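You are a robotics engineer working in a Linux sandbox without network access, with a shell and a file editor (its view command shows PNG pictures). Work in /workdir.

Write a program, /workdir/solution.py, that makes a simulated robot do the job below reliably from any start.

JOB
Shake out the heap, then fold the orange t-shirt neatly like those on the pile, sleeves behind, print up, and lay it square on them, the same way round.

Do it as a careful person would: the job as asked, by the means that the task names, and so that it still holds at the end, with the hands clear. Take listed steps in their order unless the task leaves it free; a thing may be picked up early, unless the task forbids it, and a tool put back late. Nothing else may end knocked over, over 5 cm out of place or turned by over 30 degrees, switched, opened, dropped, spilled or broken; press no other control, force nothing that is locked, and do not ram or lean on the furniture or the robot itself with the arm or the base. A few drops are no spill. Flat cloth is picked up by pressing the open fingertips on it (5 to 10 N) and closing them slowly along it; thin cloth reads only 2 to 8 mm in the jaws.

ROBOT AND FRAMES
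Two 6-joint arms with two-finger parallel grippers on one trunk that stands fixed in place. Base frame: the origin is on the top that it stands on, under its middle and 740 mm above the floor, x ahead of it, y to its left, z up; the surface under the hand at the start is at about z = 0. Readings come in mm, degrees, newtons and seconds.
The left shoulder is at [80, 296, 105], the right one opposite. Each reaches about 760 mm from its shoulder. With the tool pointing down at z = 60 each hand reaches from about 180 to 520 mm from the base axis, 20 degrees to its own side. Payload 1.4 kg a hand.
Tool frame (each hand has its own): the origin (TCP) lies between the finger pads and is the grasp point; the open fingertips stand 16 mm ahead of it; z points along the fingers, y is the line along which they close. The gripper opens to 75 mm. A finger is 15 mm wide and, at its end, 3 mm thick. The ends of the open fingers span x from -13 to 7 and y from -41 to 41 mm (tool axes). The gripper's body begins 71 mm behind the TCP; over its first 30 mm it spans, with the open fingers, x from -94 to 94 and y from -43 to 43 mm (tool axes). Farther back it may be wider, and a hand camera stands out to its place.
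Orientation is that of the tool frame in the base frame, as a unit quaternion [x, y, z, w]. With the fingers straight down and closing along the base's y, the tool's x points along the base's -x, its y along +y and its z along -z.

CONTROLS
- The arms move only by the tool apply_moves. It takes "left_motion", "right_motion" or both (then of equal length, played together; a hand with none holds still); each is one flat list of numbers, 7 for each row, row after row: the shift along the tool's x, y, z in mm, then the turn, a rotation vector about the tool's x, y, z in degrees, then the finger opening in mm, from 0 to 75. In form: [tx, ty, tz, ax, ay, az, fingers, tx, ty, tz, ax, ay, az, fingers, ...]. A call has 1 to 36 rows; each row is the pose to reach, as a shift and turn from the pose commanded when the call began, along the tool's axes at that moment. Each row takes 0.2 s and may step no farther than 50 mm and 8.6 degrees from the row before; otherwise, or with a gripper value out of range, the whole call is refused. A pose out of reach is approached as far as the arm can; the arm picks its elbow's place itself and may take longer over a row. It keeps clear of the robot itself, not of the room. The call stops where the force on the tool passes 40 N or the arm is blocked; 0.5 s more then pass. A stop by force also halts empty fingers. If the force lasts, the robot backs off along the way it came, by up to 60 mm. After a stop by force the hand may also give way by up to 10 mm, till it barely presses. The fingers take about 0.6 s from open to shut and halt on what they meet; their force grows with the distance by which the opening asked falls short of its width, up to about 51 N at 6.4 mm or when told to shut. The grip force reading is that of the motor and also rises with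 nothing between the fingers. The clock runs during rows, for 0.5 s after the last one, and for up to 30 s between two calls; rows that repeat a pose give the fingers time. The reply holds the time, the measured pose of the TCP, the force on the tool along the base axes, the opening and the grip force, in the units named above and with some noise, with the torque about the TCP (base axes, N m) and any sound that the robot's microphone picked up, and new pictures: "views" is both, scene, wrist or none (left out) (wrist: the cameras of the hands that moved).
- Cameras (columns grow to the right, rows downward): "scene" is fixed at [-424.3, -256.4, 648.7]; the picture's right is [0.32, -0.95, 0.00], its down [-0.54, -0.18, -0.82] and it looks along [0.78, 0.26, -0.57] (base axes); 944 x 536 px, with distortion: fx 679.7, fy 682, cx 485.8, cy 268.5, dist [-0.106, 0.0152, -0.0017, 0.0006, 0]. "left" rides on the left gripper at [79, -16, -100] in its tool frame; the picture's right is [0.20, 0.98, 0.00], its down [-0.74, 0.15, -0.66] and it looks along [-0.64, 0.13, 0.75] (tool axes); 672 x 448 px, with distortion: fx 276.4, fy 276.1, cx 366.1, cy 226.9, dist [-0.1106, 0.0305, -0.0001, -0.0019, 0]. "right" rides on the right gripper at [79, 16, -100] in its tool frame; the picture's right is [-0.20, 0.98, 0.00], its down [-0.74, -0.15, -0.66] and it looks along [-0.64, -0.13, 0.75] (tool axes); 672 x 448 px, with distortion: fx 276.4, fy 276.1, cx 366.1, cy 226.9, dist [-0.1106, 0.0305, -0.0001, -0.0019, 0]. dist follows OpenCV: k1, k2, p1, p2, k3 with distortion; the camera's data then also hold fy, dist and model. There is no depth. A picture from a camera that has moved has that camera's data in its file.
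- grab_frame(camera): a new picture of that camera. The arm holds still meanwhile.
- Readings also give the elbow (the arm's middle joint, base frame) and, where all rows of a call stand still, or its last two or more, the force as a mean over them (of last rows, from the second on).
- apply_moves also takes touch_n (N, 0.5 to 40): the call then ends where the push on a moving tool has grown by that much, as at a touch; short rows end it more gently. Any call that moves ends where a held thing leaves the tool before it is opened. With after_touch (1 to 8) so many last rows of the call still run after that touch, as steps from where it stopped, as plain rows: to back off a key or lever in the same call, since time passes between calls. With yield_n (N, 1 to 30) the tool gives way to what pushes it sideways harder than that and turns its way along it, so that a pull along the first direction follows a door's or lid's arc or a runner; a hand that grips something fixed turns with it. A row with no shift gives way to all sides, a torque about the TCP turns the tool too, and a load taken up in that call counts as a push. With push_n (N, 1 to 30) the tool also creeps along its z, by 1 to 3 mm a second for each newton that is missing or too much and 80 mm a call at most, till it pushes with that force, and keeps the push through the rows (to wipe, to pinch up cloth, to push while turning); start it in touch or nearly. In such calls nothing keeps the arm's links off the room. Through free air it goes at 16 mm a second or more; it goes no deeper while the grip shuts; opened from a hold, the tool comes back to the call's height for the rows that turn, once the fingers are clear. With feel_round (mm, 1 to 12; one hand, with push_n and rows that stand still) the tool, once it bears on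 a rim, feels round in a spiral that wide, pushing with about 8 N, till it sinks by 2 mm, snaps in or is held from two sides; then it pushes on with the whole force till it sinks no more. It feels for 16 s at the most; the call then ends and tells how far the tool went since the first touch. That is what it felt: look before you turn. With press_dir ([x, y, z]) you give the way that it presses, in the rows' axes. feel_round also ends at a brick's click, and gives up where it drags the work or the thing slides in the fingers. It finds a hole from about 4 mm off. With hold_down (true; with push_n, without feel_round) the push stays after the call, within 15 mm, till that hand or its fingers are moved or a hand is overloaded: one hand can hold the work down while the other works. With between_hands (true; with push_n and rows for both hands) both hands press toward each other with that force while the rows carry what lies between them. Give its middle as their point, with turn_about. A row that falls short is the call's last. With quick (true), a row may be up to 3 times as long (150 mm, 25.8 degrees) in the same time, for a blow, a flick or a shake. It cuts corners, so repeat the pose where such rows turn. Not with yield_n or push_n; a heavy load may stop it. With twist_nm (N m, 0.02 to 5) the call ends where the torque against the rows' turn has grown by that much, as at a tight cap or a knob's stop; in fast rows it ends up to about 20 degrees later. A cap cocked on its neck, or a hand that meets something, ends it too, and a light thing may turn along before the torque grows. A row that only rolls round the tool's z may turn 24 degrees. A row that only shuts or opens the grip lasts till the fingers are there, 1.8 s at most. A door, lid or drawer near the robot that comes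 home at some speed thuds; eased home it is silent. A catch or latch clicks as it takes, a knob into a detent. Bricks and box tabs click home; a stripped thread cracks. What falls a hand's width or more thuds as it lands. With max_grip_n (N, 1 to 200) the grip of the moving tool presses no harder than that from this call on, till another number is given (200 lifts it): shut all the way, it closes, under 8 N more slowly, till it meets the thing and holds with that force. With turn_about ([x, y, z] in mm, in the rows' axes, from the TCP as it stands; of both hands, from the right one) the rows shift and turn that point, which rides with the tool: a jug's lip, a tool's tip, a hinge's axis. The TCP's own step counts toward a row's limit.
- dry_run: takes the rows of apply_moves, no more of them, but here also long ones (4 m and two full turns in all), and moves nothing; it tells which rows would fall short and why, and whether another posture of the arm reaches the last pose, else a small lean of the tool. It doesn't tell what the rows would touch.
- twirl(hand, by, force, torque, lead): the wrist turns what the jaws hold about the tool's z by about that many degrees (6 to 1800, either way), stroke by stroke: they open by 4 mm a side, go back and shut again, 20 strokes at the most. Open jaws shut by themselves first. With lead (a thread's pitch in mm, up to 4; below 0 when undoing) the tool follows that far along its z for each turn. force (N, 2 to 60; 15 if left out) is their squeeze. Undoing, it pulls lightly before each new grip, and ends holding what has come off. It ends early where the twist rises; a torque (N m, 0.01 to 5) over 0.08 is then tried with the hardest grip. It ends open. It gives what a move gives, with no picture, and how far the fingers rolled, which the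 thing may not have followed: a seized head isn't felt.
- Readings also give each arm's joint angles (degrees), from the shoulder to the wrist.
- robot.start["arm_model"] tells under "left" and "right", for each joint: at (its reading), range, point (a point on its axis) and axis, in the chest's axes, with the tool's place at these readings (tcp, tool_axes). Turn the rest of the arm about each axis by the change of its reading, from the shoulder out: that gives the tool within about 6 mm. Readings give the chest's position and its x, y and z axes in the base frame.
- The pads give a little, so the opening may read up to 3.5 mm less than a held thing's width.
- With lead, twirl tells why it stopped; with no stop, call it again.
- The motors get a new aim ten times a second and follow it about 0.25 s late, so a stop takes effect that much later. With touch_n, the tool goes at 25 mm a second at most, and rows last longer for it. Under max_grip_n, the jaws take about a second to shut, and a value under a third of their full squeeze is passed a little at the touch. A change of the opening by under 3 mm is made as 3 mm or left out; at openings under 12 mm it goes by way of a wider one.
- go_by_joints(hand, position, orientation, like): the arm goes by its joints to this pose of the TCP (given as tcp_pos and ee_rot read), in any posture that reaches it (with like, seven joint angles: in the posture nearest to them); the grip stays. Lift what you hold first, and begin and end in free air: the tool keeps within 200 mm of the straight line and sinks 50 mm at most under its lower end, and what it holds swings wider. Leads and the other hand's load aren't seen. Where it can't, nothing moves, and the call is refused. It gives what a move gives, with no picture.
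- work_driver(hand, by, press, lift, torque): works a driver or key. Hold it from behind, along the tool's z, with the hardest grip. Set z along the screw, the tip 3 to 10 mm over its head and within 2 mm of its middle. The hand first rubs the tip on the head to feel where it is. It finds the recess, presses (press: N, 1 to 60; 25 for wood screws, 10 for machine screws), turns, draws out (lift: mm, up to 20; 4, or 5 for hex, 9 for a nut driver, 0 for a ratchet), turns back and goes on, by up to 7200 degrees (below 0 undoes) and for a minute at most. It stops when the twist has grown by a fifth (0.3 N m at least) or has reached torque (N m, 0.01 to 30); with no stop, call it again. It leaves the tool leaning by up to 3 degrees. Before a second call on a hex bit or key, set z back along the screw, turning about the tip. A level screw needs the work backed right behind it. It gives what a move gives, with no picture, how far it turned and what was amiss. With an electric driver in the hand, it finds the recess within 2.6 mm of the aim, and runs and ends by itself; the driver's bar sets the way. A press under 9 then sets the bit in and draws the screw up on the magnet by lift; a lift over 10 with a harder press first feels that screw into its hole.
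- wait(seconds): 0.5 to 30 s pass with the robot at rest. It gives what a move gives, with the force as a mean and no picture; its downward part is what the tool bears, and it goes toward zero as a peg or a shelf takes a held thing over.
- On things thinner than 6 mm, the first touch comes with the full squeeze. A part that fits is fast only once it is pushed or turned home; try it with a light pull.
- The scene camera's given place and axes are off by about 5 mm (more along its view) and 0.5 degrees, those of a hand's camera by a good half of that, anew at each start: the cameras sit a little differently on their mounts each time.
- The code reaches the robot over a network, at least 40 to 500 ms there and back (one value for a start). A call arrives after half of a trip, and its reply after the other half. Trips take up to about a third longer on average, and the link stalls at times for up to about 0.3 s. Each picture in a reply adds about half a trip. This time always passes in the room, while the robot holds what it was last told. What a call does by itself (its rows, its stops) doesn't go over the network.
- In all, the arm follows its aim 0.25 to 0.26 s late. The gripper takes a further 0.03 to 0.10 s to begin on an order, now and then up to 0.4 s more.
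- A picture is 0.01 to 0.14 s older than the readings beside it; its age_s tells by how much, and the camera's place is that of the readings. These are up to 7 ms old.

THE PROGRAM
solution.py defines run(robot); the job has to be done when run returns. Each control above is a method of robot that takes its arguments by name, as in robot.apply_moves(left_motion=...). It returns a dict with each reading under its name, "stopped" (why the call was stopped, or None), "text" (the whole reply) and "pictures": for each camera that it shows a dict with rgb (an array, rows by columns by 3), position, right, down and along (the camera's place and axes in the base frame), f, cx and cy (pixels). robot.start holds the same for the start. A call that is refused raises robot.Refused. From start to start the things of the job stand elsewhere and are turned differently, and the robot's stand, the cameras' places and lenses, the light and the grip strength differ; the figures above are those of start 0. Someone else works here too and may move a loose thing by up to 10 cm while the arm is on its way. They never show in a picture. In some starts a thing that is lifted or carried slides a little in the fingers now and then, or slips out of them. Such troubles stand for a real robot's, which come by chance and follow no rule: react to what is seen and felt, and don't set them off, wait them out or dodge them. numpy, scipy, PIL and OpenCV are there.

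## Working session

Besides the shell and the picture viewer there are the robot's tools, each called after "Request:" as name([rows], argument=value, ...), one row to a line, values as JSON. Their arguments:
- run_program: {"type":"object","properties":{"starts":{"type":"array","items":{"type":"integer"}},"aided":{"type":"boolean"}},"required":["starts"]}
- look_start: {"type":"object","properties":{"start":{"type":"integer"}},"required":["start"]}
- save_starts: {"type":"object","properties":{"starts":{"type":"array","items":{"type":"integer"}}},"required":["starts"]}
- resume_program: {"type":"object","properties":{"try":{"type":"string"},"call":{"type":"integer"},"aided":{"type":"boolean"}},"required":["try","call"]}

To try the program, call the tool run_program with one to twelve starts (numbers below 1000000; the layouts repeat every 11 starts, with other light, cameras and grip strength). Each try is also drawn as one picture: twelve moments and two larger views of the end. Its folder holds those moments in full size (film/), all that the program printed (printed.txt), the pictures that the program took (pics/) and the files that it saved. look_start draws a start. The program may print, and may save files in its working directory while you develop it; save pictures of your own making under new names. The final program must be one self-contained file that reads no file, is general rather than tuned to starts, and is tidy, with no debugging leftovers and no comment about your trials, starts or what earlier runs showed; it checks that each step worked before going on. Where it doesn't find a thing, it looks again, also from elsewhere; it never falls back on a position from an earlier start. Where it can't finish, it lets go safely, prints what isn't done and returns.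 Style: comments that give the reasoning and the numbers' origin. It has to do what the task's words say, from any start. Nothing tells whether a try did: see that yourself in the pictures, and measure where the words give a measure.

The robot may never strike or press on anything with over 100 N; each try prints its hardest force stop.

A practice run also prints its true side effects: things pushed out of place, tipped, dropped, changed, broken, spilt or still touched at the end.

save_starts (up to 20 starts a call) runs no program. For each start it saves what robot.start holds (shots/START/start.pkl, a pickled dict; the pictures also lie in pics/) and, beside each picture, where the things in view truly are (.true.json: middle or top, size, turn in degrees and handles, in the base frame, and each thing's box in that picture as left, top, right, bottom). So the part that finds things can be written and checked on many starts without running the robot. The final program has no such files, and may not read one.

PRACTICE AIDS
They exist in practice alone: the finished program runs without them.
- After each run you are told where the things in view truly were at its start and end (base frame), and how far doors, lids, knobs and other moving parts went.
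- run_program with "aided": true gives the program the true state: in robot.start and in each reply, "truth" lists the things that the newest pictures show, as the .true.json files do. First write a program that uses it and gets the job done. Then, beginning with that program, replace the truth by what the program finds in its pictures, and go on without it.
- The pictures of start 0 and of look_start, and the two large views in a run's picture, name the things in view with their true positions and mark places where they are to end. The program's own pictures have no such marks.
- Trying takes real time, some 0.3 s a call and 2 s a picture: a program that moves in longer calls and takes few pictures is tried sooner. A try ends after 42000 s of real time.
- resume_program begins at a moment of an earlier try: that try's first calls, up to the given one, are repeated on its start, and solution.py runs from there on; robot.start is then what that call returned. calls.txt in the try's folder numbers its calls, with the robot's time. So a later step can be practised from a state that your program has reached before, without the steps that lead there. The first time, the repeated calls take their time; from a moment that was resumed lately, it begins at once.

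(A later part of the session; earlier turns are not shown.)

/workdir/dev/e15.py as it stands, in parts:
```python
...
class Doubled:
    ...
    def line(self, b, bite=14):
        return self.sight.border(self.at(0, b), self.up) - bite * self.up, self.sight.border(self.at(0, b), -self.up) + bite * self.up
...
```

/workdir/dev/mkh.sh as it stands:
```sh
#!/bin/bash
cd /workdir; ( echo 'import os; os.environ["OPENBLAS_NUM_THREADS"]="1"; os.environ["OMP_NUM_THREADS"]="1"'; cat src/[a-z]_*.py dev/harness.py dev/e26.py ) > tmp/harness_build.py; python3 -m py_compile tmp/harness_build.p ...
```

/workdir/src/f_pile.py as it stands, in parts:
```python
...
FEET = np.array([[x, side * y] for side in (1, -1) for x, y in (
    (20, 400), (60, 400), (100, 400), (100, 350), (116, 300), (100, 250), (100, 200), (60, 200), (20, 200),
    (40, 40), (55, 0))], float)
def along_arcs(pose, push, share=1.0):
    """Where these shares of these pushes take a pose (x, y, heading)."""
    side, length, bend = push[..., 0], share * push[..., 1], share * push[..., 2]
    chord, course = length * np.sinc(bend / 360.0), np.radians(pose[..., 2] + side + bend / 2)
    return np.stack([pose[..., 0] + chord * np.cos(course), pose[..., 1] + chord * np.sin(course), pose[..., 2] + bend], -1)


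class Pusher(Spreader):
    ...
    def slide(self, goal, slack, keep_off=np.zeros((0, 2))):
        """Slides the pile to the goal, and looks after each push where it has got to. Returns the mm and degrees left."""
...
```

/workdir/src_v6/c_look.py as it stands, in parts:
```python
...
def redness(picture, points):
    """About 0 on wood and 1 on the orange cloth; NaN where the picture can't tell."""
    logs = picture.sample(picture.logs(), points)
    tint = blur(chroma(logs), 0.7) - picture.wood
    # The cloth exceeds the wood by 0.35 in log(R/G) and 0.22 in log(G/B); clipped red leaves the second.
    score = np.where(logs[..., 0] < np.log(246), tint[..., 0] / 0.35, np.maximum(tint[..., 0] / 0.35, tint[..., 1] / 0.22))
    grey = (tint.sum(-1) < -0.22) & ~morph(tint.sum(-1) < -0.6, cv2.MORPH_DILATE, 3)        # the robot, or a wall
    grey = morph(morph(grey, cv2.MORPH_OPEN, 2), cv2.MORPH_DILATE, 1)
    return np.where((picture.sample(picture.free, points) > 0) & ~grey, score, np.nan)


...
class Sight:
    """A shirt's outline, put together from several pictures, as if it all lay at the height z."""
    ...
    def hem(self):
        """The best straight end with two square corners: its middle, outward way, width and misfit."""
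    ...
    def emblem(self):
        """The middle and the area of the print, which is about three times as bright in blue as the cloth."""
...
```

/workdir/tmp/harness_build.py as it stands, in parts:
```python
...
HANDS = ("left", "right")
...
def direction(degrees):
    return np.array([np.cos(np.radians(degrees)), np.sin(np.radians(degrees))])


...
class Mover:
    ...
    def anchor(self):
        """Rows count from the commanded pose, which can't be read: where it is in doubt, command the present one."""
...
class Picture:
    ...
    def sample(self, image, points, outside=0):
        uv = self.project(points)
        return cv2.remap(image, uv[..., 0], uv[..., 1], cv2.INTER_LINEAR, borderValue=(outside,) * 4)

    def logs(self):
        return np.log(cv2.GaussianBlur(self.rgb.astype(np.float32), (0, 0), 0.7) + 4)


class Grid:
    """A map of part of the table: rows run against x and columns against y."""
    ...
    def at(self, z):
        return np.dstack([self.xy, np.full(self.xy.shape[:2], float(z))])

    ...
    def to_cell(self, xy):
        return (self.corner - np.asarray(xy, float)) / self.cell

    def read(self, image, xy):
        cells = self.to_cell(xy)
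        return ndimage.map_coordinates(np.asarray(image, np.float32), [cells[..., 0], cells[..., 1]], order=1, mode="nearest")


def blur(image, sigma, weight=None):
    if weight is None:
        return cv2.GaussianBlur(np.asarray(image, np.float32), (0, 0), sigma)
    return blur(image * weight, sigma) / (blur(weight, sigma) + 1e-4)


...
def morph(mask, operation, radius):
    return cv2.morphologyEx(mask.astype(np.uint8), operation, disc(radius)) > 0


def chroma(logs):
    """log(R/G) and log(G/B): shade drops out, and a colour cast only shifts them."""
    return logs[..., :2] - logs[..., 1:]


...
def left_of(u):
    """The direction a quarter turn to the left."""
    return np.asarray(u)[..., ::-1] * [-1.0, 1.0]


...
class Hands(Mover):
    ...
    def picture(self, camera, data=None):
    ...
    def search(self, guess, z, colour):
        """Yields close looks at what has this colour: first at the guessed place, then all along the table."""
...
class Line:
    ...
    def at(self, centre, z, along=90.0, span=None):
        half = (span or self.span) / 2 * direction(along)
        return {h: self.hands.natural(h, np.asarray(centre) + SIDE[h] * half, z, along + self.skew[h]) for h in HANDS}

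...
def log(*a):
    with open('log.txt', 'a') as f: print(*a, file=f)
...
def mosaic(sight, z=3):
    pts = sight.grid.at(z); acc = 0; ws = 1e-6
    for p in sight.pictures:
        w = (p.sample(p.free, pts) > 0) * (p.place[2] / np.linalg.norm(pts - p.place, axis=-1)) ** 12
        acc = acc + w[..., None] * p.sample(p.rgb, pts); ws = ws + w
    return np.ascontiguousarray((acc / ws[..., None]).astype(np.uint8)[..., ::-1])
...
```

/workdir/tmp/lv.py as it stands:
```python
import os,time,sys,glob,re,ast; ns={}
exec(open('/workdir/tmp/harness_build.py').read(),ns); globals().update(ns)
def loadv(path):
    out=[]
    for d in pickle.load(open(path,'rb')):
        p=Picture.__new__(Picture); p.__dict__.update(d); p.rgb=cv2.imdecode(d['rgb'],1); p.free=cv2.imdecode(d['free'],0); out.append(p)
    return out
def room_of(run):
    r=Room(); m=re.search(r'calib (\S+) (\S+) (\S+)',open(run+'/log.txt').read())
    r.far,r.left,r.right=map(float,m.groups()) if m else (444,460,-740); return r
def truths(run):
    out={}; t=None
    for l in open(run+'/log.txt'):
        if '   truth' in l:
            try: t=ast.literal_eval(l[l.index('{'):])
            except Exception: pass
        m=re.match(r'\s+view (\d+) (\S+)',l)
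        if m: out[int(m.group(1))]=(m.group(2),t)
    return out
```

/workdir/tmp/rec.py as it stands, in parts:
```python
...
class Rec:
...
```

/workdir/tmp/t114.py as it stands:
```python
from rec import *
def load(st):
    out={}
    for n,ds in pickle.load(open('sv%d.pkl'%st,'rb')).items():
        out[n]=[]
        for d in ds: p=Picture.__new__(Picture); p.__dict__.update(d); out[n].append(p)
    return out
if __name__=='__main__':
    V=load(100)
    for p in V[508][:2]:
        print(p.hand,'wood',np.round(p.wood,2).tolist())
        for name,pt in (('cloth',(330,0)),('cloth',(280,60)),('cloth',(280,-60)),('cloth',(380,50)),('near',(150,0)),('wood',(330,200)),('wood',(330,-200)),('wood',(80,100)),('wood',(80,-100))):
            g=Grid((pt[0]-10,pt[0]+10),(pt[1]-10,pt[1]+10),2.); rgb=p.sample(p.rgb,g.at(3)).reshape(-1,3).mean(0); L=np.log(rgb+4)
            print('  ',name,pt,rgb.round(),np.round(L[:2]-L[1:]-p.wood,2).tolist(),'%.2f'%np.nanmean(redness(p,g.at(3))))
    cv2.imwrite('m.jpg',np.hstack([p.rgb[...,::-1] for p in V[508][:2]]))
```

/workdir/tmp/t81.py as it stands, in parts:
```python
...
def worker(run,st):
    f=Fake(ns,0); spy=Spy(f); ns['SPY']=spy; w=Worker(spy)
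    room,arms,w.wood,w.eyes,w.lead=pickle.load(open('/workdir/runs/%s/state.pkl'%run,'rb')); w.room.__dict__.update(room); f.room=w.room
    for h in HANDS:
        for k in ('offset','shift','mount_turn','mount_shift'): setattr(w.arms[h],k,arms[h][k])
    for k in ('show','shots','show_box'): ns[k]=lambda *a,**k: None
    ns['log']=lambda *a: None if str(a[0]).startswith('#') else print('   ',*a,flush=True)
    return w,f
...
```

View /workdir/runs/039_start100/film.png

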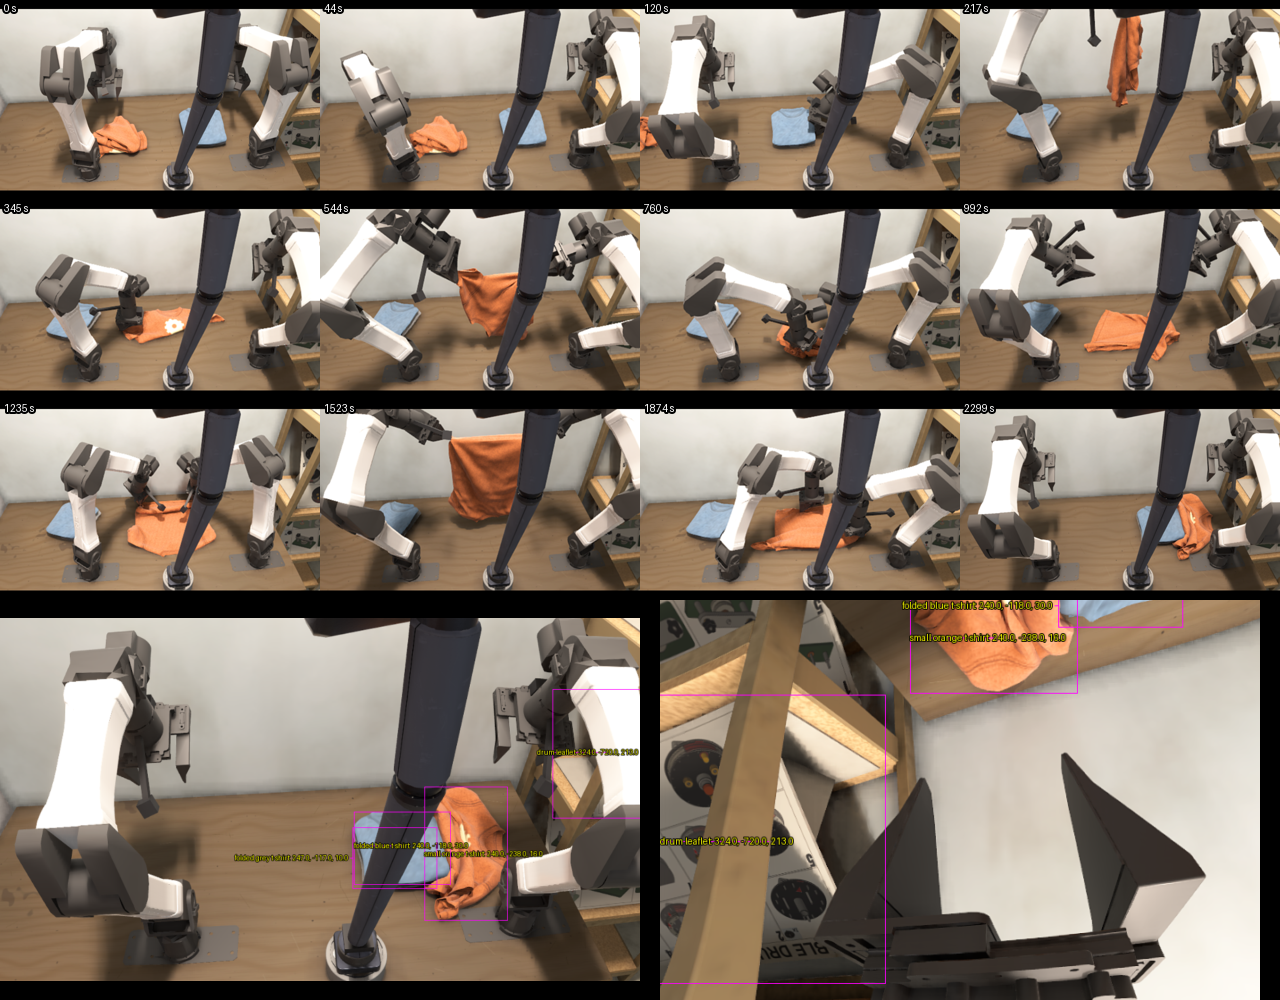

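```bash
cd /workdir/tmp; cat > t115.py <<'EOF'
from t81 import *
import sys
w,f=worker('036_start79',79); w.half=np.array([97.9,87.5]); w.anchor()
homes={'98':(83,-512,13),'91':(117,-509,-9),'95':(134,-514,6),'90':(137,-521,14),'100':(230,-123,-2)}
def gap(p):
    u=direction(p[2]); F=(FEET-p[:2])@np.array([u,left_of(u)]).T
    return np.maximum(w.extent[0]-F,F-w.extent[1]).max(-1).min()
for k in sys.argv[1:]:
  for over in (3,20):
    w.extent=np.array([[-100,-90.],[100,87.5+over]]); w.load=np.zeros(3); w.home=np.array(homes[k],float); w.pile=np.array([278,-200,0.])
    def push(p): w.pile=along_arcs(w.pile,p)
    w.push=push; w.find_pile=lambda g:None
    t=time.time(); r=w.slide(w.home,np.array([14,14,8])); print(k,over,'gap home %.0f end %.0f'%(gap(w.home),gap(w.pile)),r,'%.0fs'%(time.time()-t),flush=True)
EOF
for k in 98 91 95 90; do (timeout 400 python3 t115.py $k > o$k.txt 2>&1 &) ; done; sleep 75; cat o98.txt o91.txt o95.txt o90.txt
```

```text
      push plan [270.  340.  -22.7] [180.  130.   32.4] 7.0 2
      expect [ 211.6 -531.2  -22.7]
      push plan [180.  130.   32.4] 4.3 1
      expect [  84.2 -516.7    9.7]
    SLID [  84.2 -516.7    9.7] goal [  83. -512.   13.]
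98 3 gap home 15 end 22 (np.float64(4.876368706428365), np.float64(3.282095637533189)) 19s
      push plan [270.  355.  -22.7] [180.  115.   28.6] 9.8 2
      expect [ 208.7 -545.8  -22.7]
      push plan [180.  115.   28.6] 7.1 1
      expect [  96.1 -529.3    6. ]
    SLID [  96.1 -529.3    6. ] goal [  83. -512.   13.]
98 20 gap home -2 end 21 (np.float64(21.69345899799651), np.float64(7.018776910125524)) 24s
      push plan [270.  355.  -22.7] [180.  100.   16.6] 7.4 2
      expect [ 208.7 -545.8  -22.7]
      push plan [180.  100.   16.6] 4.6 1
      expect [ 112.2 -521.1   -6.1]
    SLID [ 112.2 -521.1   -6.1] goal [ 117. -509.   -9.]
91 3 gap home 8 end 20 (np.float64(13.027172323778718), np.float64(2.940805655965903)) 19s
      push plan [270.  355.  -22.7] [180.   85.   21.2] 9.5 2
      expect [ 208.7 -545.8  -22.7]
      push plan [180.   85.   21.2] 6.7 1
      expect [ 126.  -528.1   -1.5]
    SLID [ 126.  -528.1   -1.5] goal [ 117. -509.   -9.]
91 20 gap home -9 end 18 (np.float64(21.15654256134264), np.float64(7.507860544689862)) 26s
      push plan [270.   70.  -17.4] [270.  250.   11.3] [180.   85.   14.1] 10.4 3
      push plan [270.   55.  -13.7] [270. 280.   0.] [180.   70.   17.4] 7.7 6
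      push plan [270.   85.  -21.2] [270.  250.   11.3] [180.   55.   13.7] 7.5 21
      push plan [270.  355.  -22.7] [180.  115.   19.1] [ 0. 40. 10.] 7.5 28
      expect [ 208.7 -545.8  -22.7]
      push plan [180.  115.   19.1] [ 0. 40. 10.] 4.8 2
      expect [  97.2 -519.8   -3.6]
      push plan [ 0. 40. 10.] 1.9 1
      expect [ 137.1 -518.8    6.4]
    SLID [ 137.1 -518.8    6.4] goal [ 134. -514.    6.]
95 3 gap home 26 end 32 (np.float64(5.779734374339981), np.float64(0.3964098979403161)) 31s
      push plan [270.   70.  -17.4] [270.  265.   11.3] [180.   70.   11.6] 10.8 3
      push plan [270.  115.  -19.1] [270.  220.   11.3] [180.   70.   17.4] 9.7 6
      push plan [270.  355.  -22.7] [180.  100.   24.9] [ 0.  25.   6.2] 8.4 9
      push plan [270.  370.  -22.7] [180.  145.   22.7] [ 0.  70.   5.8] 8.4 18
      expect [ 205.8 -560.4  -22.7]
      push plan [180.  145.   22.7] [ 0.  70.   5.8] 5.6 2
      expect [  64.5 -532.1   -0. ]
      push plan [ 0.  70.   5.8] 2.9 1
      expect [ 134.4 -528.6    5.8]
    SLID [ 134.4 -528.6    5.8] goal [ 134. -514.    6.]
95 20 gap home 9 end 24 (np.float64(14.572274510633603), np.float64(0.18738468707860534)) 23s
      push plan [270.  100.  -16.6] [270.  220.   11.3] [180.   85.   21.2] 12.1 3
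      push plan [270.  115.  -19.1] [270.  220.   11.3] [180.   70.   17.4] 9.0 10
      push plan [270.  355.  -22.7] [180.  115.   28.6] [ 0.  40.   6.6] 7.7 23
      push plan [270.  370.  -22.7] [180.  145.   22.7] [ 0.  70.  11.6] 7.6 28
      expect [ 205.8 -560.4  -22.7]
      push plan [180.  145.   22.7] [ 0.  70.  11.6] 4.9 2
      expect [  64.5 -532.1   -0. ]
      push plan [ 0.  70.  11.6] 2.1 1
      expect [ 134.  -525.    11.6]
    SLID [ 134.  -525.    11.6] goal [ 137. -521.   14.]
90 3 gap home 36 end 39 (np.float64(5.0089400468350656), np.float64(2.374769374157239)) 31s
      push plan [270.   85.  -21.2] [270.  235.   22.7] [180.   85.   14.1] 13.2 3
      push plan [270.  115.  -19.1] [270.  220.   11.3] [180.   70.   17.4] 9.0 6
      push plan [270.  370.  -22.7] [180.  130.   21.6] [ 0.  55.  13.7] 7.7 14
      expect [ 205.8 -560.4  -22.7]
      push plan [180.  130.   21.6] [ 0.  55.  13.7] 4.9 2
      expect [  79.3 -533.8   -1.1]
      push plan [ 0.  55.  13.7] 2.2 1
      expect [ 133.9 -528.3   12.6]
    SLID [ 133.9 -528.3   12.6] goal [ 137. -521.   14.]
90 20 gap home 19 end 25 (np.float64(7.9537655458496594), np.float64(1.3757879810725058)) 21s
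```

```bash
cd /workdir/tmp; cat > t116.py <<'EOF'
from t114 import *
tiles=[]
for st in range(90,101):
    V=load(st); keys=list(V); row=[]
    for hand in HANDS:
        H=[np.zeros((160,200)),np.zeros((160,200))]
        for n in keys[::max(1,len(keys)//10)]:
            for p in V[n]:
                if p.hand!=hand: continue
                g=Grid((120,420),(-380,380),3.); pts=g.at(3); L=p.sample(p.logs(),pts); T=blur(chroma(L),.7)-p.wood; ok=p.sample(p.free,pts)>0
                R=np.exp(L[...,0])[ok]-4
                for k in (0,1):
                    H[k]+=np.histogram2d(-T[...,k][ok],R,bins=(160,200),range=[[-.7,.1],[56,256]])[0]
        for k in (0,1):
            im=cv2.applyColorMap((255*np.log1p(H[k])/np.log1p(H[k].max()+1)).astype(np.uint8),cv2.COLORMAP_INFERNO)
            y=lambda t:int((.7-t)*200)
            cv2.line(im,(0,y(.175 if k==0 else .11)),(200,y(.175 if k==0 else .11)),(0,255,0),1)
            for r in (150,200): cv2.line(im,(r-56,150),(r-56,160),(255,255,255),1)
            cv2.putText(im,'%d %s t%d'%(st,hand[0],k),(2,12),0,.45,(255,255,255),1); row.append(im)
    tiles.append(np.hstack(row))
tiles.append(tiles[0]*0)
cv2.imwrite('m.png',np.vstack([np.hstack(tiles[i:i+2]) for i in range(0,12,2)]))
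EOF
python3 t116.py
```

```text
(no output)
```

View /workdir/tmp/m.png

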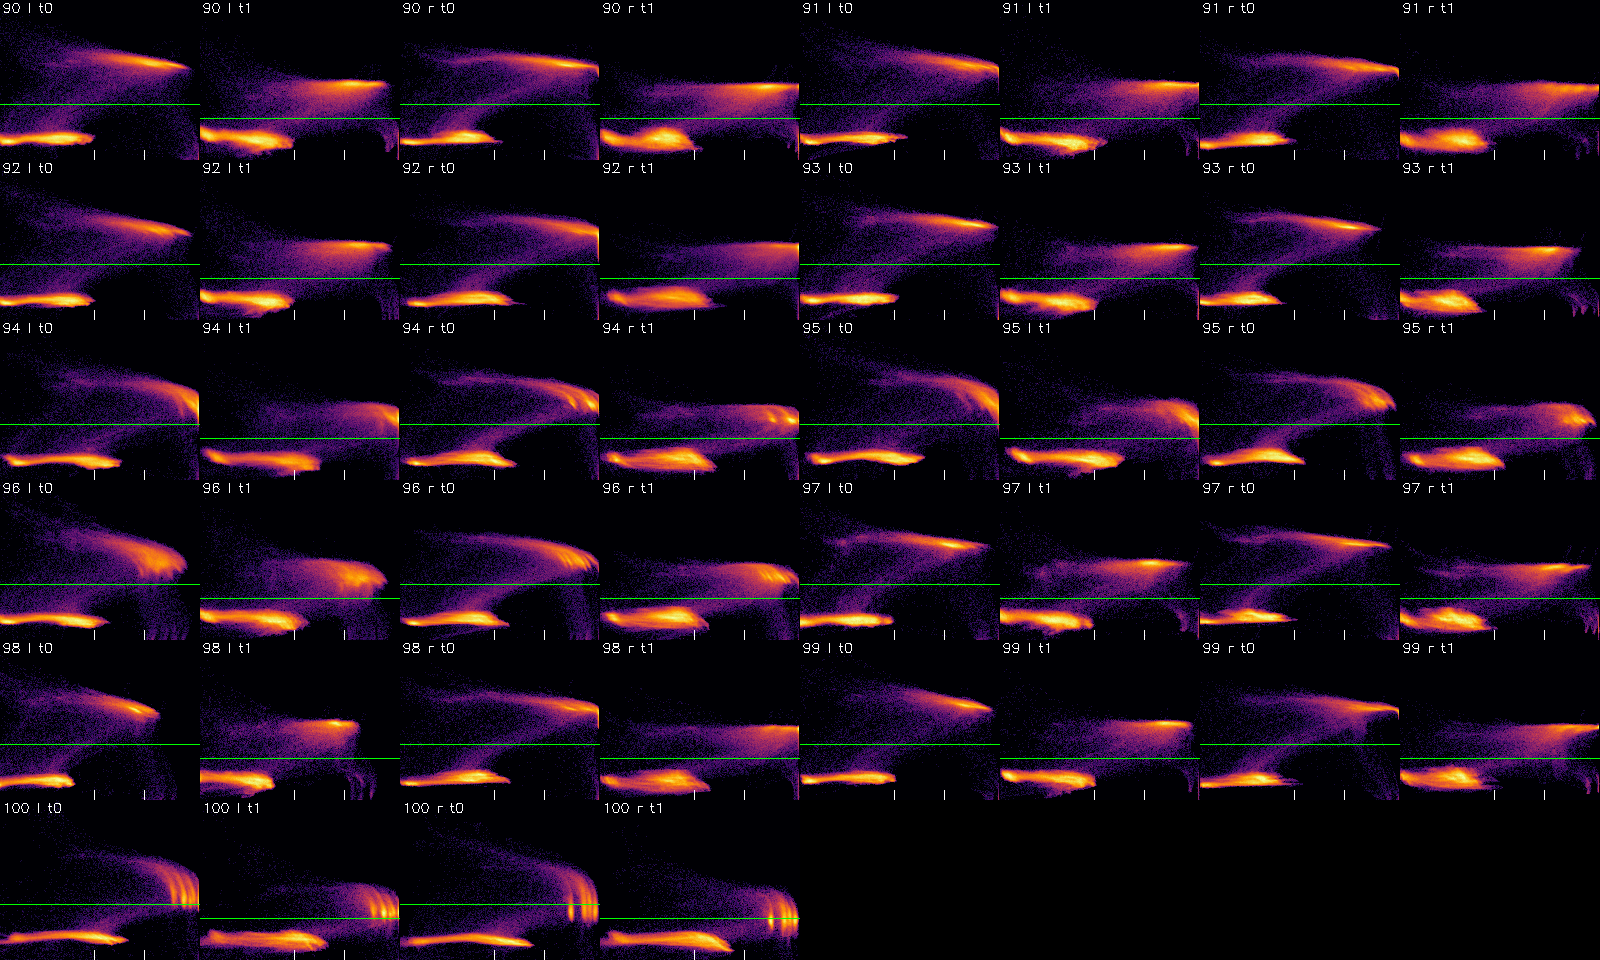

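```bash
cd /workdir; python3 - <<'EOF'
p='src/c_look.py'; s=open(p).read()
s=s.replace('''    score = np.where(logs[..., 0] < np.log(246), tint[..., 0] / 0.35, np.maximum(tint[..., 0] / 0.35, tint[..., 1] / 0.22))
''','''    # Some cameras also bleach what is brighter than the wood ever gets, which leaves as little as 0.09 of the first.
    score = (tint[..., 0] + np.interp(logs[..., 0], np.log([190, 225]), [0, 0.135])) / 0.35
    score = np.where(logs[..., 0] < np.log(246), score, np.maximum(score, tint[..., 1] / 0.22))
''')
open(p,'w').write(s)
EOF
dev/mkh.sh; cd tmp; cat > t117.py <<'EOF'
from t114 import *
def old(picture, points):
    logs = picture.sample(picture.logs(), points)
    tint = blur(chroma(logs), 0.7) - picture.wood
    score = np.where(logs[..., 0] < np.log(246), tint[..., 0] / 0.35, np.maximum(tint[..., 0] / 0.35, tint[..., 1] / 0.22))
    grey = (tint.sum(-1) < -0.22) & ~morph(tint.sum(-1) < -0.6, cv2.MORPH_DILATE, 3)
    grey = morph(morph(grey, cv2.MORPH_OPEN, 2), cv2.MORPH_DILATE, 1)
    return np.where((picture.sample(picture.free, points) > 0) & ~grey, score, np.nan)
def sets():
    if sys.argv[1]=='new':
        for st in range(90,101):
            room=Rec(st).w.room
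            yield st,room,load(st).items()
    else:
        for d in sorted(glob.glob('/workdir/runs/%s_start*'%sys.argv[1])):
            fs=sorted(glob.glob(d+'/v*.pkl'))
            if fs: yield int(d.split('start')[1]),room_of(d),((int(re.search(r'v(\d+)\.pkl',f).group(1)),loadv(f)) for f in fs)
tiles=[]
for st,room,V in sets():
    diffs=[]
    for n,ps in V:
        try: a=Sight(ps,room,colour=old); b=Sight(ps,room)
        except Trouble: continue
        far=np.abs(a.grid.read(a.depth,b.outline)).max(); diffs.append(((b.area-a.area)/a.area,far))
        if far>9:
            big=Sight.__new__(Sight); big.grid=Grid((0,470),(-380,380),2.7); big.pictures=ps; im=mosaic(big,3)
            for s,c in ((a,(255,0,0)),(b,(0,255,0))):
                for p in s.outline: cv2.circle(im,tuple(int(round(v)) for v in big.grid.to_cell(p)[::-1]),0,c)
            cv2.putText(im,'%d/%d %.0f h%.1f e%d'%(st,n,far,b.hem()[3],b.emblem()[1]),(3,14),0,.5,(0,255,255),1); tiles.append(im)
    if diffs: D=np.array(diffs); print(st,len(D),'area change median %.3f max %.3f; far>9: %d'%(np.median(D[:,0]),D[:,0].max(),(D[:,1]>9).sum()),flush=True)
tiles=tiles[:49]
while len(tiles)%7: tiles.append(tiles[0]*0)
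if tiles: cv2.imwrite('m_%s.jpg'%sys.argv[1],np.vstack([np.hstack(tiles[i:i+7]) for i in range(0,len(tiles),7)]))
EOF
for k in new 035 036 034; do python3 t117.py $k > o$k.txt 2>&1 & done; wait; tail -n 14 onew.txt o035.txt o036.txt o034.txt
```

```text
==> onew.txt <==
90 18 area change median 0.000 max 0.005; far>9: 0
91 33 area change median 0.000 max 0.006; far>9: 0
92 17 area change median 0.001 max 0.002; far>9: 0
93 13 area change median 0.000 max 0.003; far>9: 0
94 14 area change median 0.004 max 0.016; far>9: 2
95 13 area change median 0.006 max 0.057; far>9: 2
96 19 area change median 0.002 max 0.087; far>9: 1
97 22 area change median 0.000 max 0.048; far>9: 1
98 30 area change median 0.000 max 0.007; far>9: 1
99 20 area change median 0.000 max 0.006; far>9: 0
100 54 area change median 0.505 max 7.334; far>9: 54

==> o035.txt <==
60 21 area change median 0.003 max 0.532; far>9: 4
61 21 area change median 0.003 max 0.073; far>9: 4
62 16 area change median 0.003 max 0.271; far>9: 1
63 24 area change median 0.000 max 0.009; far>9: 0
64 21 area change median 0.002 max 0.066; far>9: 3
65 19 area change median 0.000 max 0.007; far>9: 0
66 20 area change median 0.000 max 0.021; far>9: 4
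67 16 area change median 0.116 max 0.697; far>9: 15
68 21 area change median 0.012 max 0.510; far>9: 6
69 37 area change median 0.000 max 0.018; far>9: 1
70 22 area change median 0.002 max 0.013; far>9: 1
71 23 area change median 0.000 max 0.013; far>9: 5

==> o036.txt <==
72 26 area change median 0.002 max 0.121; far>9: 8
73 32 area change median 0.001 max 0.027; far>9: 1
74 22 area change median 0.002 max 0.230; far>9: 1
75 31 area change median 0.000 max 0.055; far>9: 2
76 37 area change median 0.005 max 0.240; far>9: 11
77 39 area change median 0.001 max 0.021; far>9: 5
78 31 area change median 0.000 max 0.744; far>9: 1
79 23 area change median 0.001 max 0.019; far>9: 8
80 25 area change median 0.000 max 0.044; far>9: 8
81 21 area change median 0.021 max 0.517; far>9: 11
82 31 area change median 0.002 max 0.035; far>9: 4
89 29 area change median 0.001 max 0.015; far>9: 0

==> o034.txt <==
40 6 area change median 0.002 max 0.010; far>9: 0
```

View /workdir/tmp/m_new.jpg

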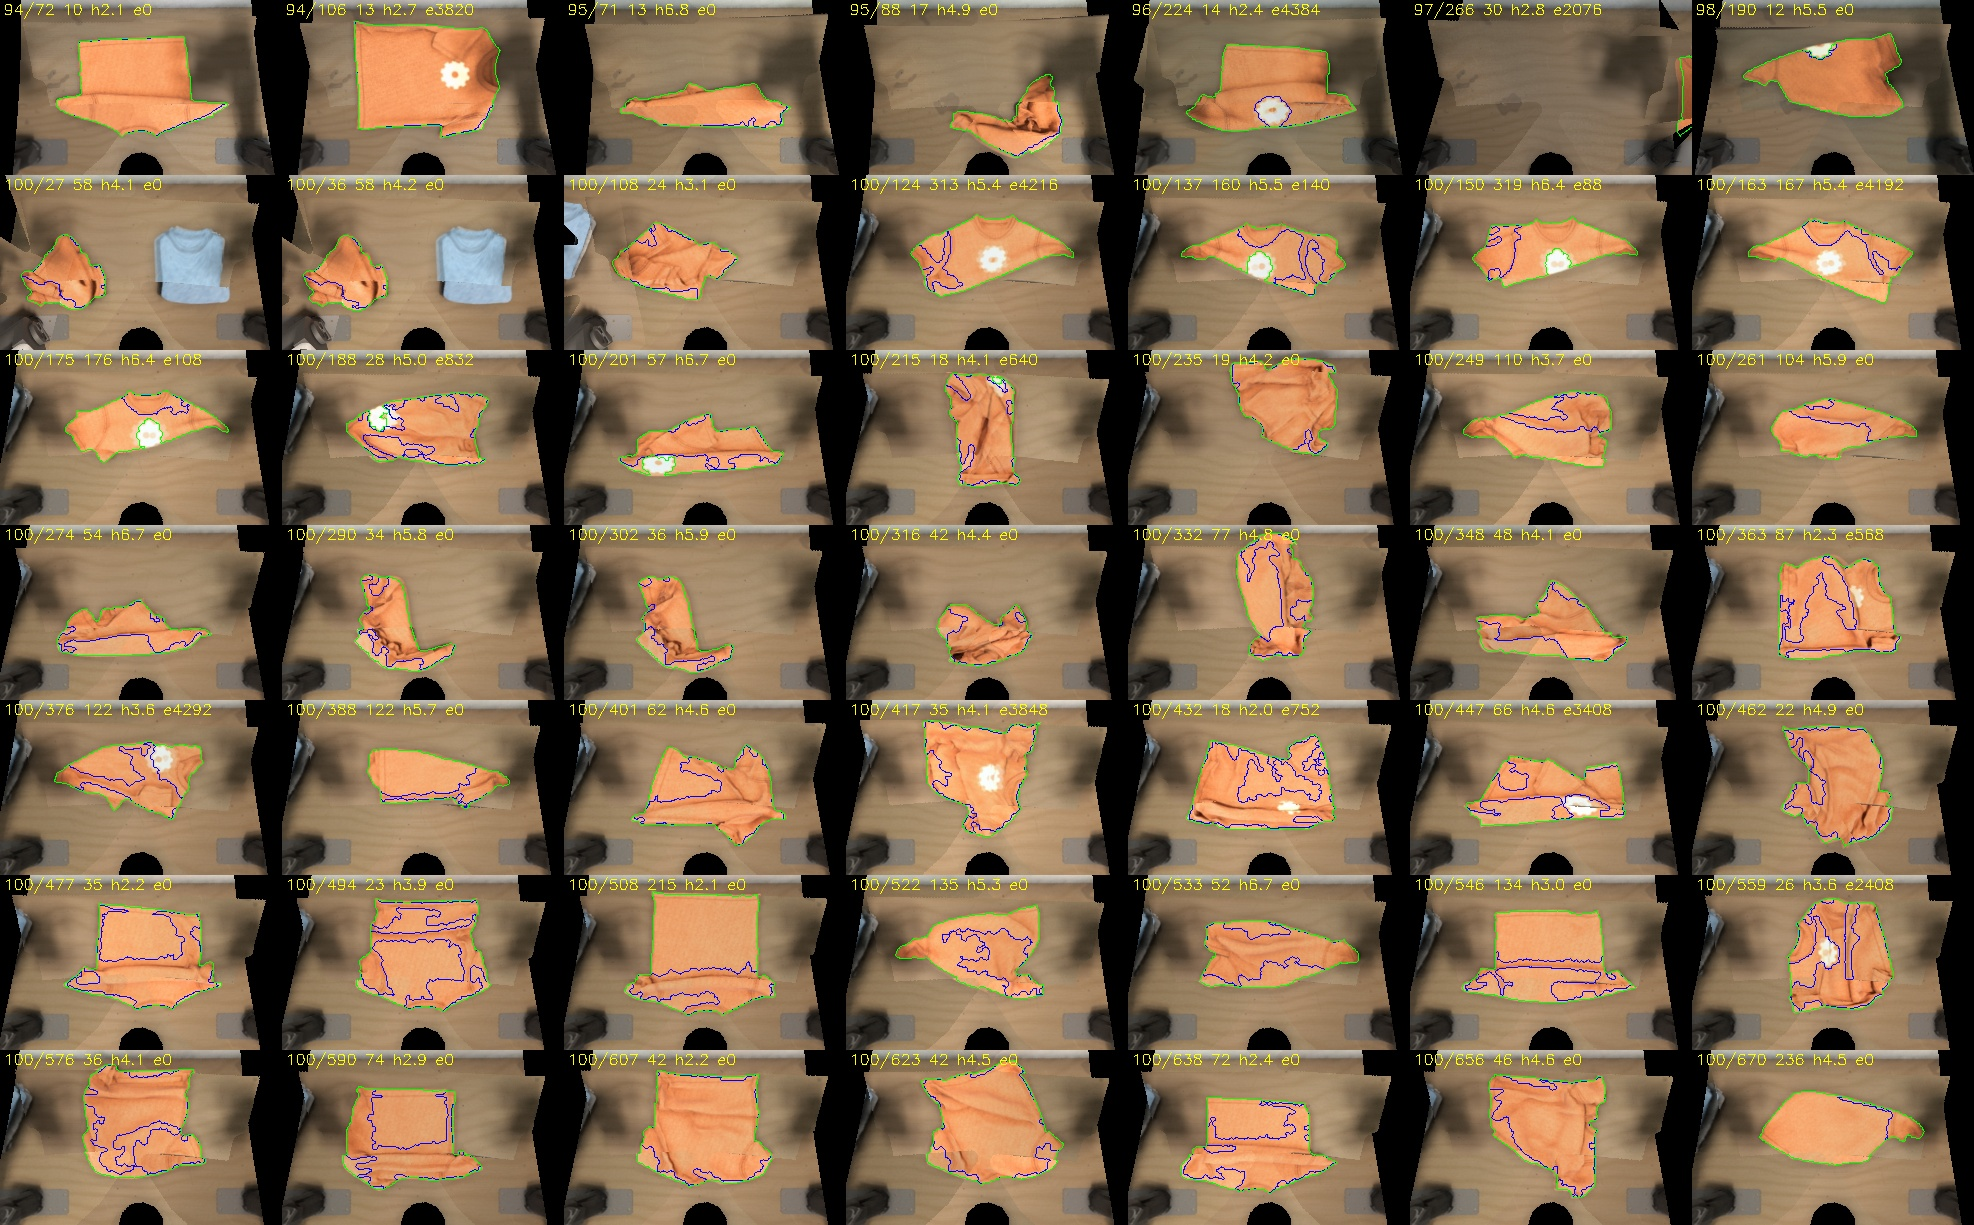

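View /workdir/tmp/m_035.jpg

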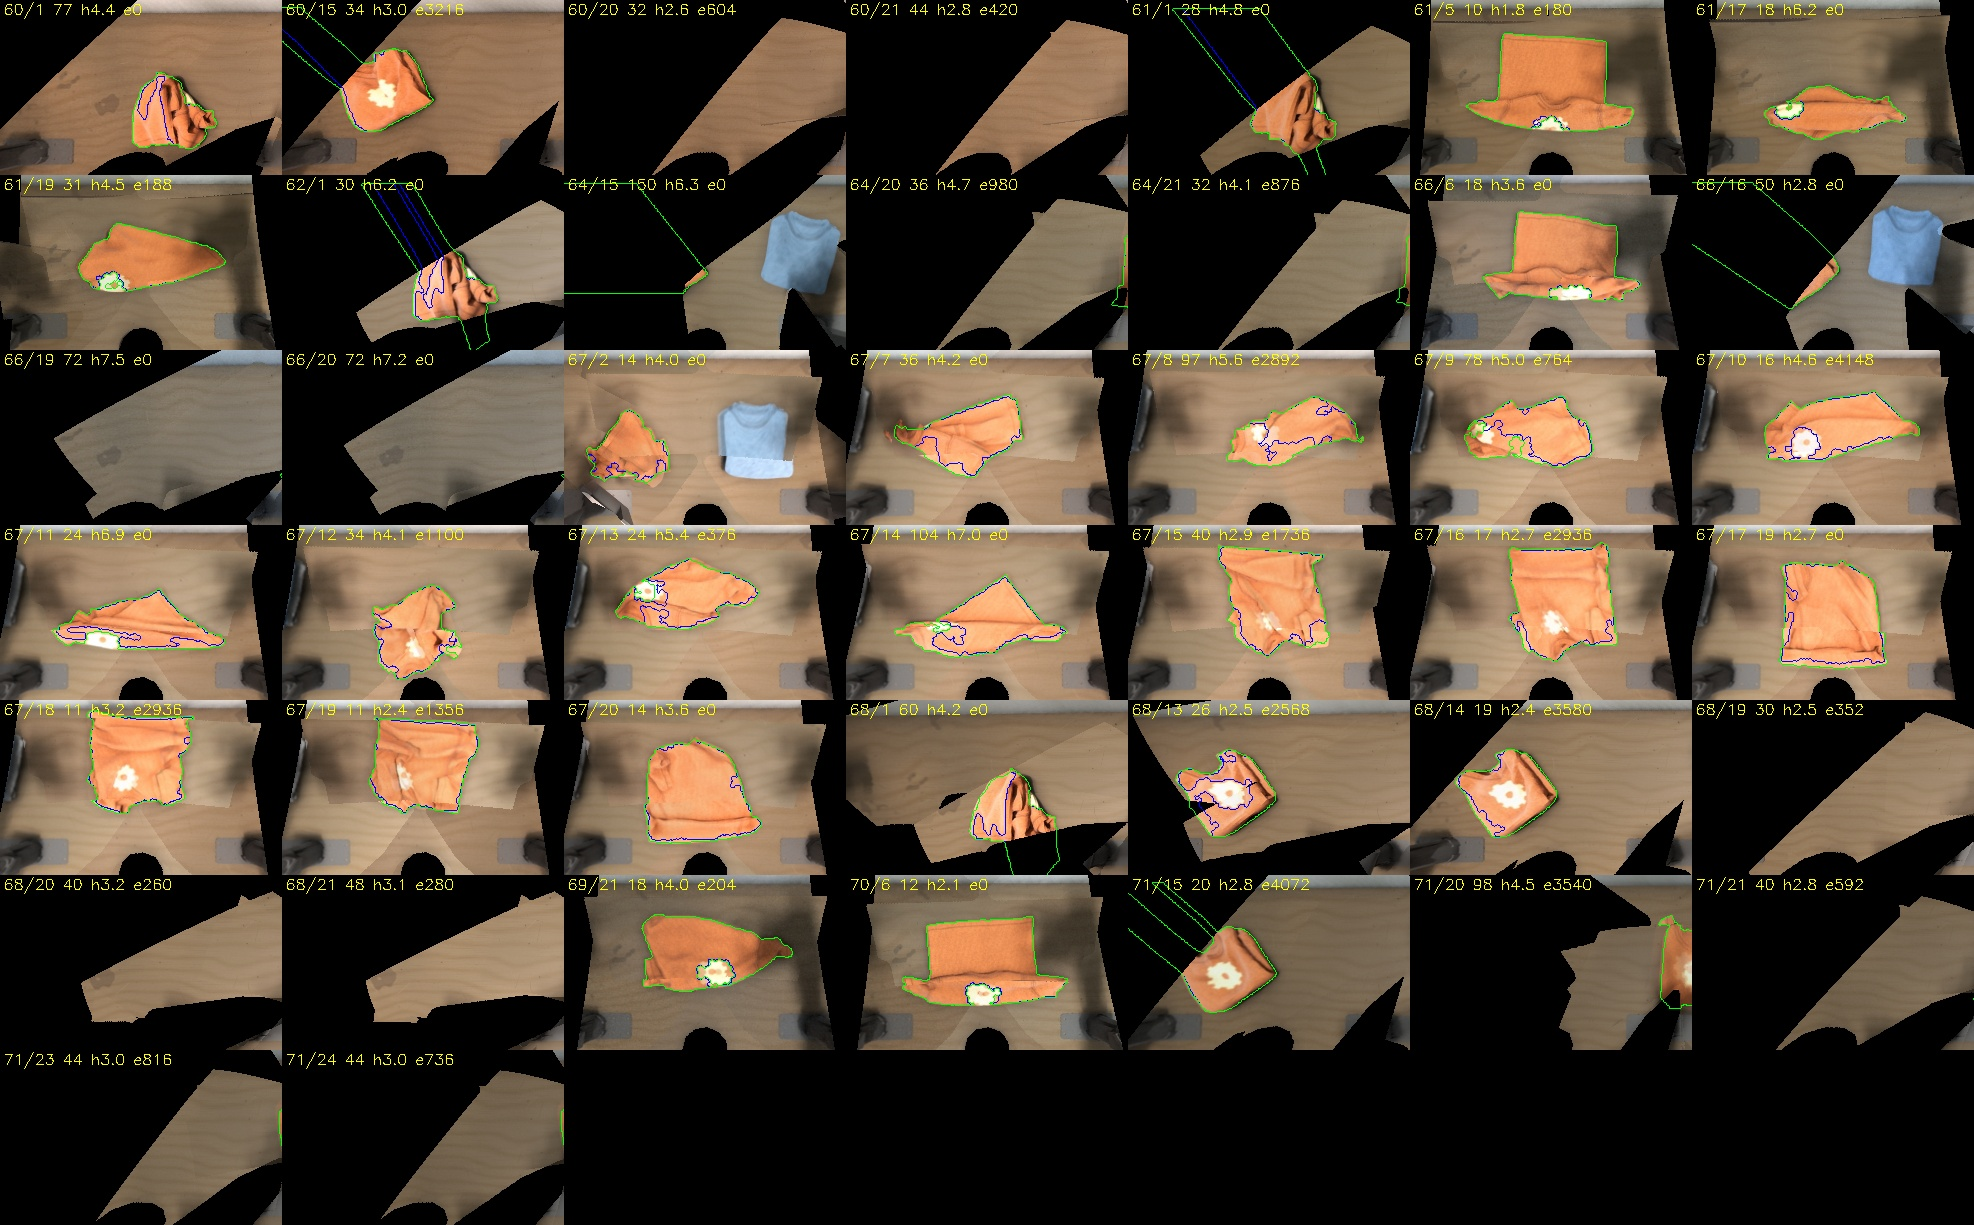

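View /workdir/tmp/m_036.jpg

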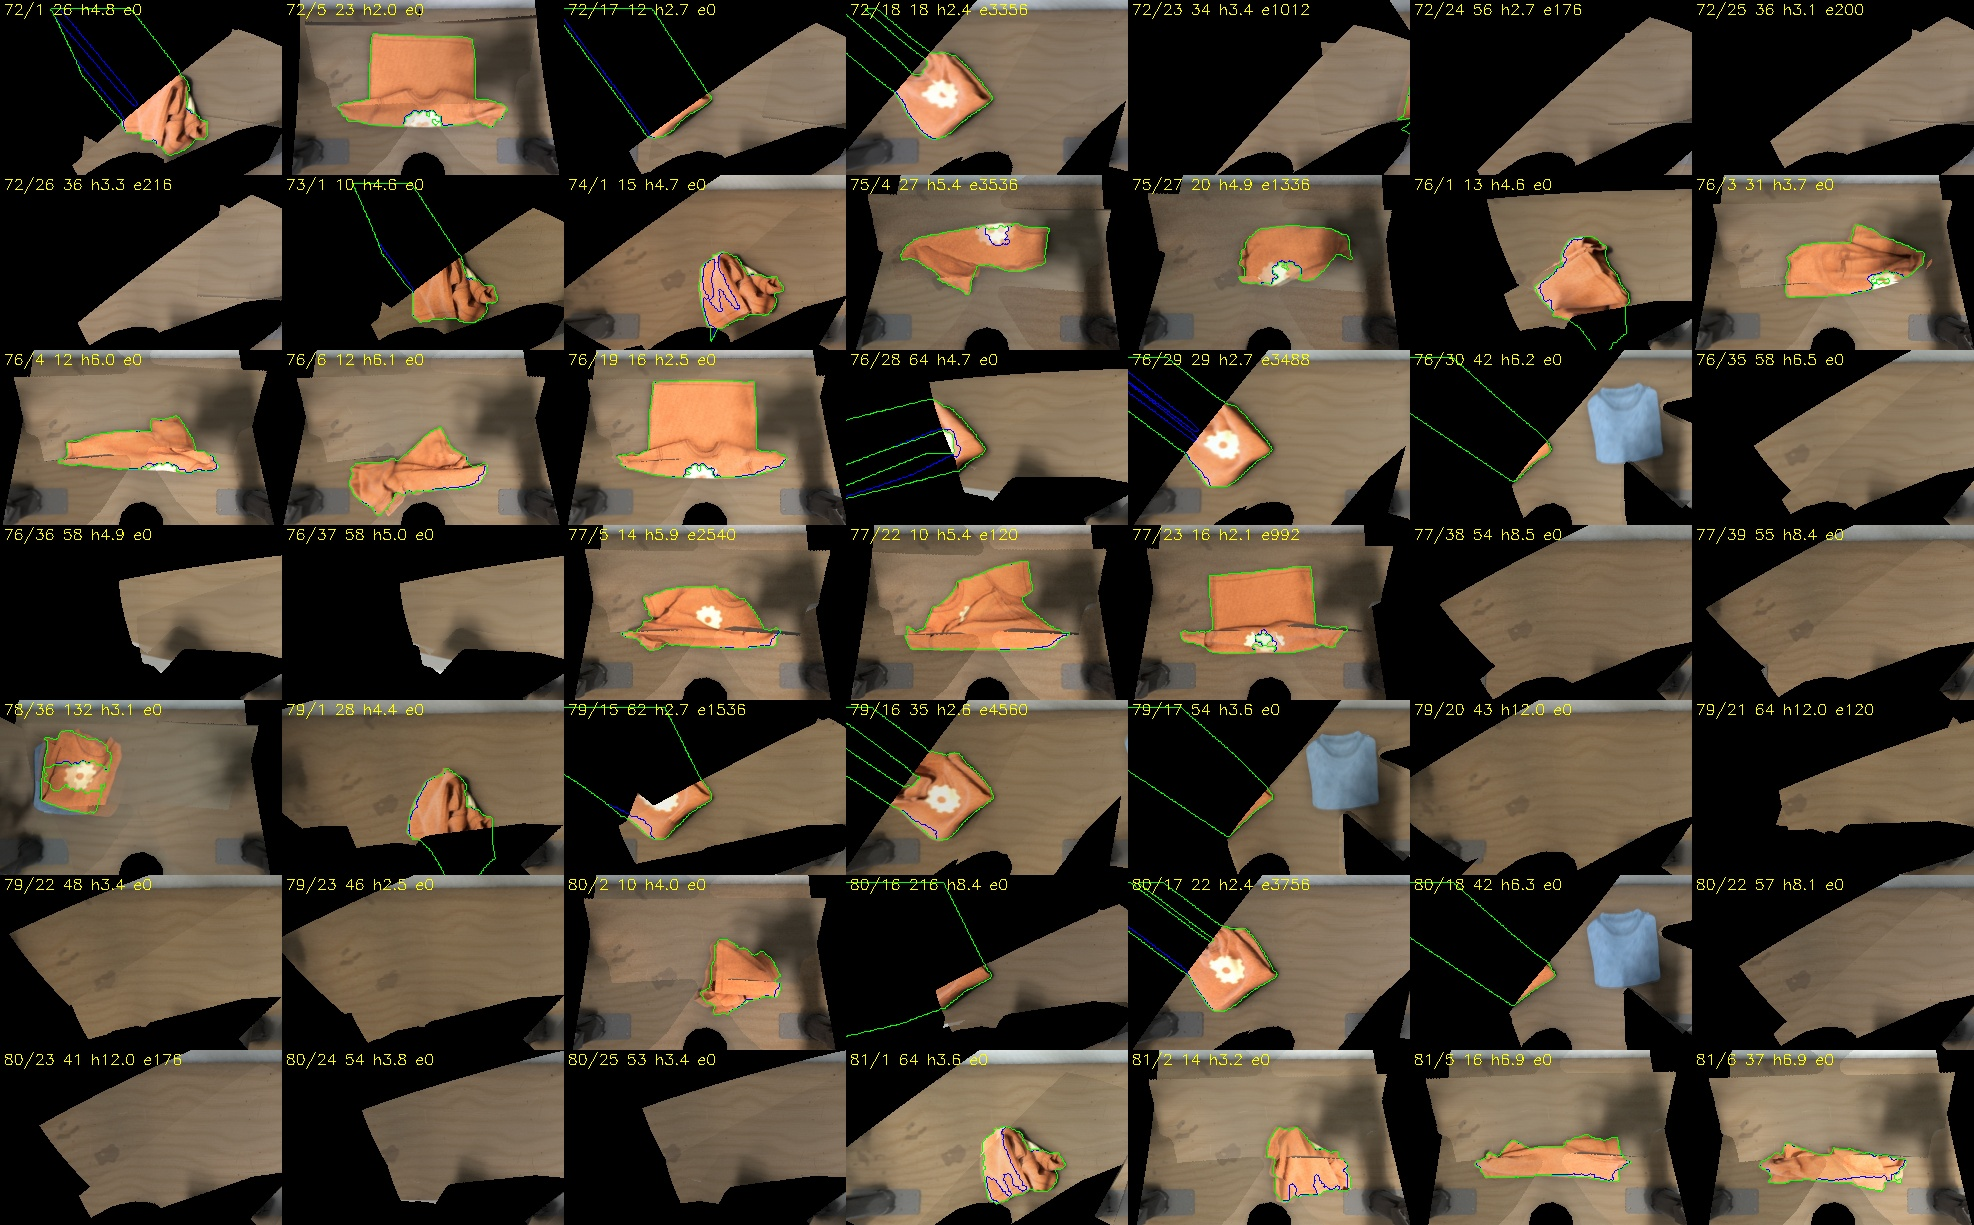

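```bash
cd /workdir; nproc; for d in runs/03[4-8]_start*; do s=${d##*start}; echo "$d layout $((s%11)) $(grep -o 't=[0-9.]* wall=[0-9]*' $d/log.txt | tail -1) $(grep -c REDO $d/log.txt) $(tail -1 $d/log.txt | cut -c1-40)"; done; cat dev/e26.py; grep -n "PATIENCE" src/*
```

```text
2
runs/034_start40 layout 7 t=284.1 wall=797 0 FINISHED
runs/035_start60 layout 5 t=550.0 wall=5635 0 FINISHED
runs/035_start61 layout 6 t=618.4 wall=9638 1 
runs/035_start62 layout 7 t=609.2 wall=9359 0 
runs/035_start63 layout 8 t=754.3 wall=9191 1 
runs/035_start64 layout 9 t=541.1 wall=6212 0 FINISHED
runs/035_start65 layout 10 t=676.1 wall=9002 1 
runs/035_start66 layout 0 t=542.9 wall=7039 0 FINISHED
runs/035_start67 layout 1 t=714.1 wall=9236 0 
runs/035_start68 layout 2 t=511.0 wall=5462 0 FINISHED
runs/035_start69 layout 3 t=1000.6 wall=10931 2 
runs/035_start70 layout 4 t=677.7 wall=9161 1 
runs/035_start71 layout 5 t=663.5 wall=7071 0 FINISHED
runs/036_start72 layout 6 t=670.5 wall=8264 1 FINISHED
runs/036_start73 layout 7 t=912.3 wall=12203 1 
runs/036_start74 layout 8 t=806.9 wall=12490 0 
runs/036_start75 layout 9 t=875.8 wall=12724 2 
runs/036_start76 layout 10 t=1128.5 wall=14239 0 FINISHED
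runs/036_start77 layout 0 t=950.4 wall=13152 1 FINISHED
runs/036_start78 layout 1 t=966.9 wall=13295 2 
runs/036_start79 layout 2 t=586.1 wall=7255 0 FINISHED
runs/036_start80 layout 3 t=748.9 wall=8319 0 FINISHED
runs/036_start81 layout 4 t=807.0 wall=12777 1 
runs/036_start82 layout 5 t=852.9 wall=9670 1 FINISHED
runs/036_start89 layout 1 t=978.5 wall=12747 1 
runs/037_start79 layout 2 t=503.4 wall=4213 0 FINISHED
runs/038_start0 layout 0   
LIMIT, HARD = 12000, 16500
def experiment(spy): real_run(spy)
src/e_spread.py:7:PATIENCE = 2200.0           # seconds after which the shirt is not taken up again: some eighty handlings
src/e_spread.py:221:        while self.reply["time"] < PATIENCE:
src/h_job.py:128:                if self.reply["time"] > PATIENCE - 200:         # too late to get the shirt flat againgrep: runs/038_start0/log.txt: No such file or directory
grep: runs/038_start0/log.txt: No such file or directory
tail: cannot open 'runs/038_start0/log.txt' for reading: No such file or directory
```

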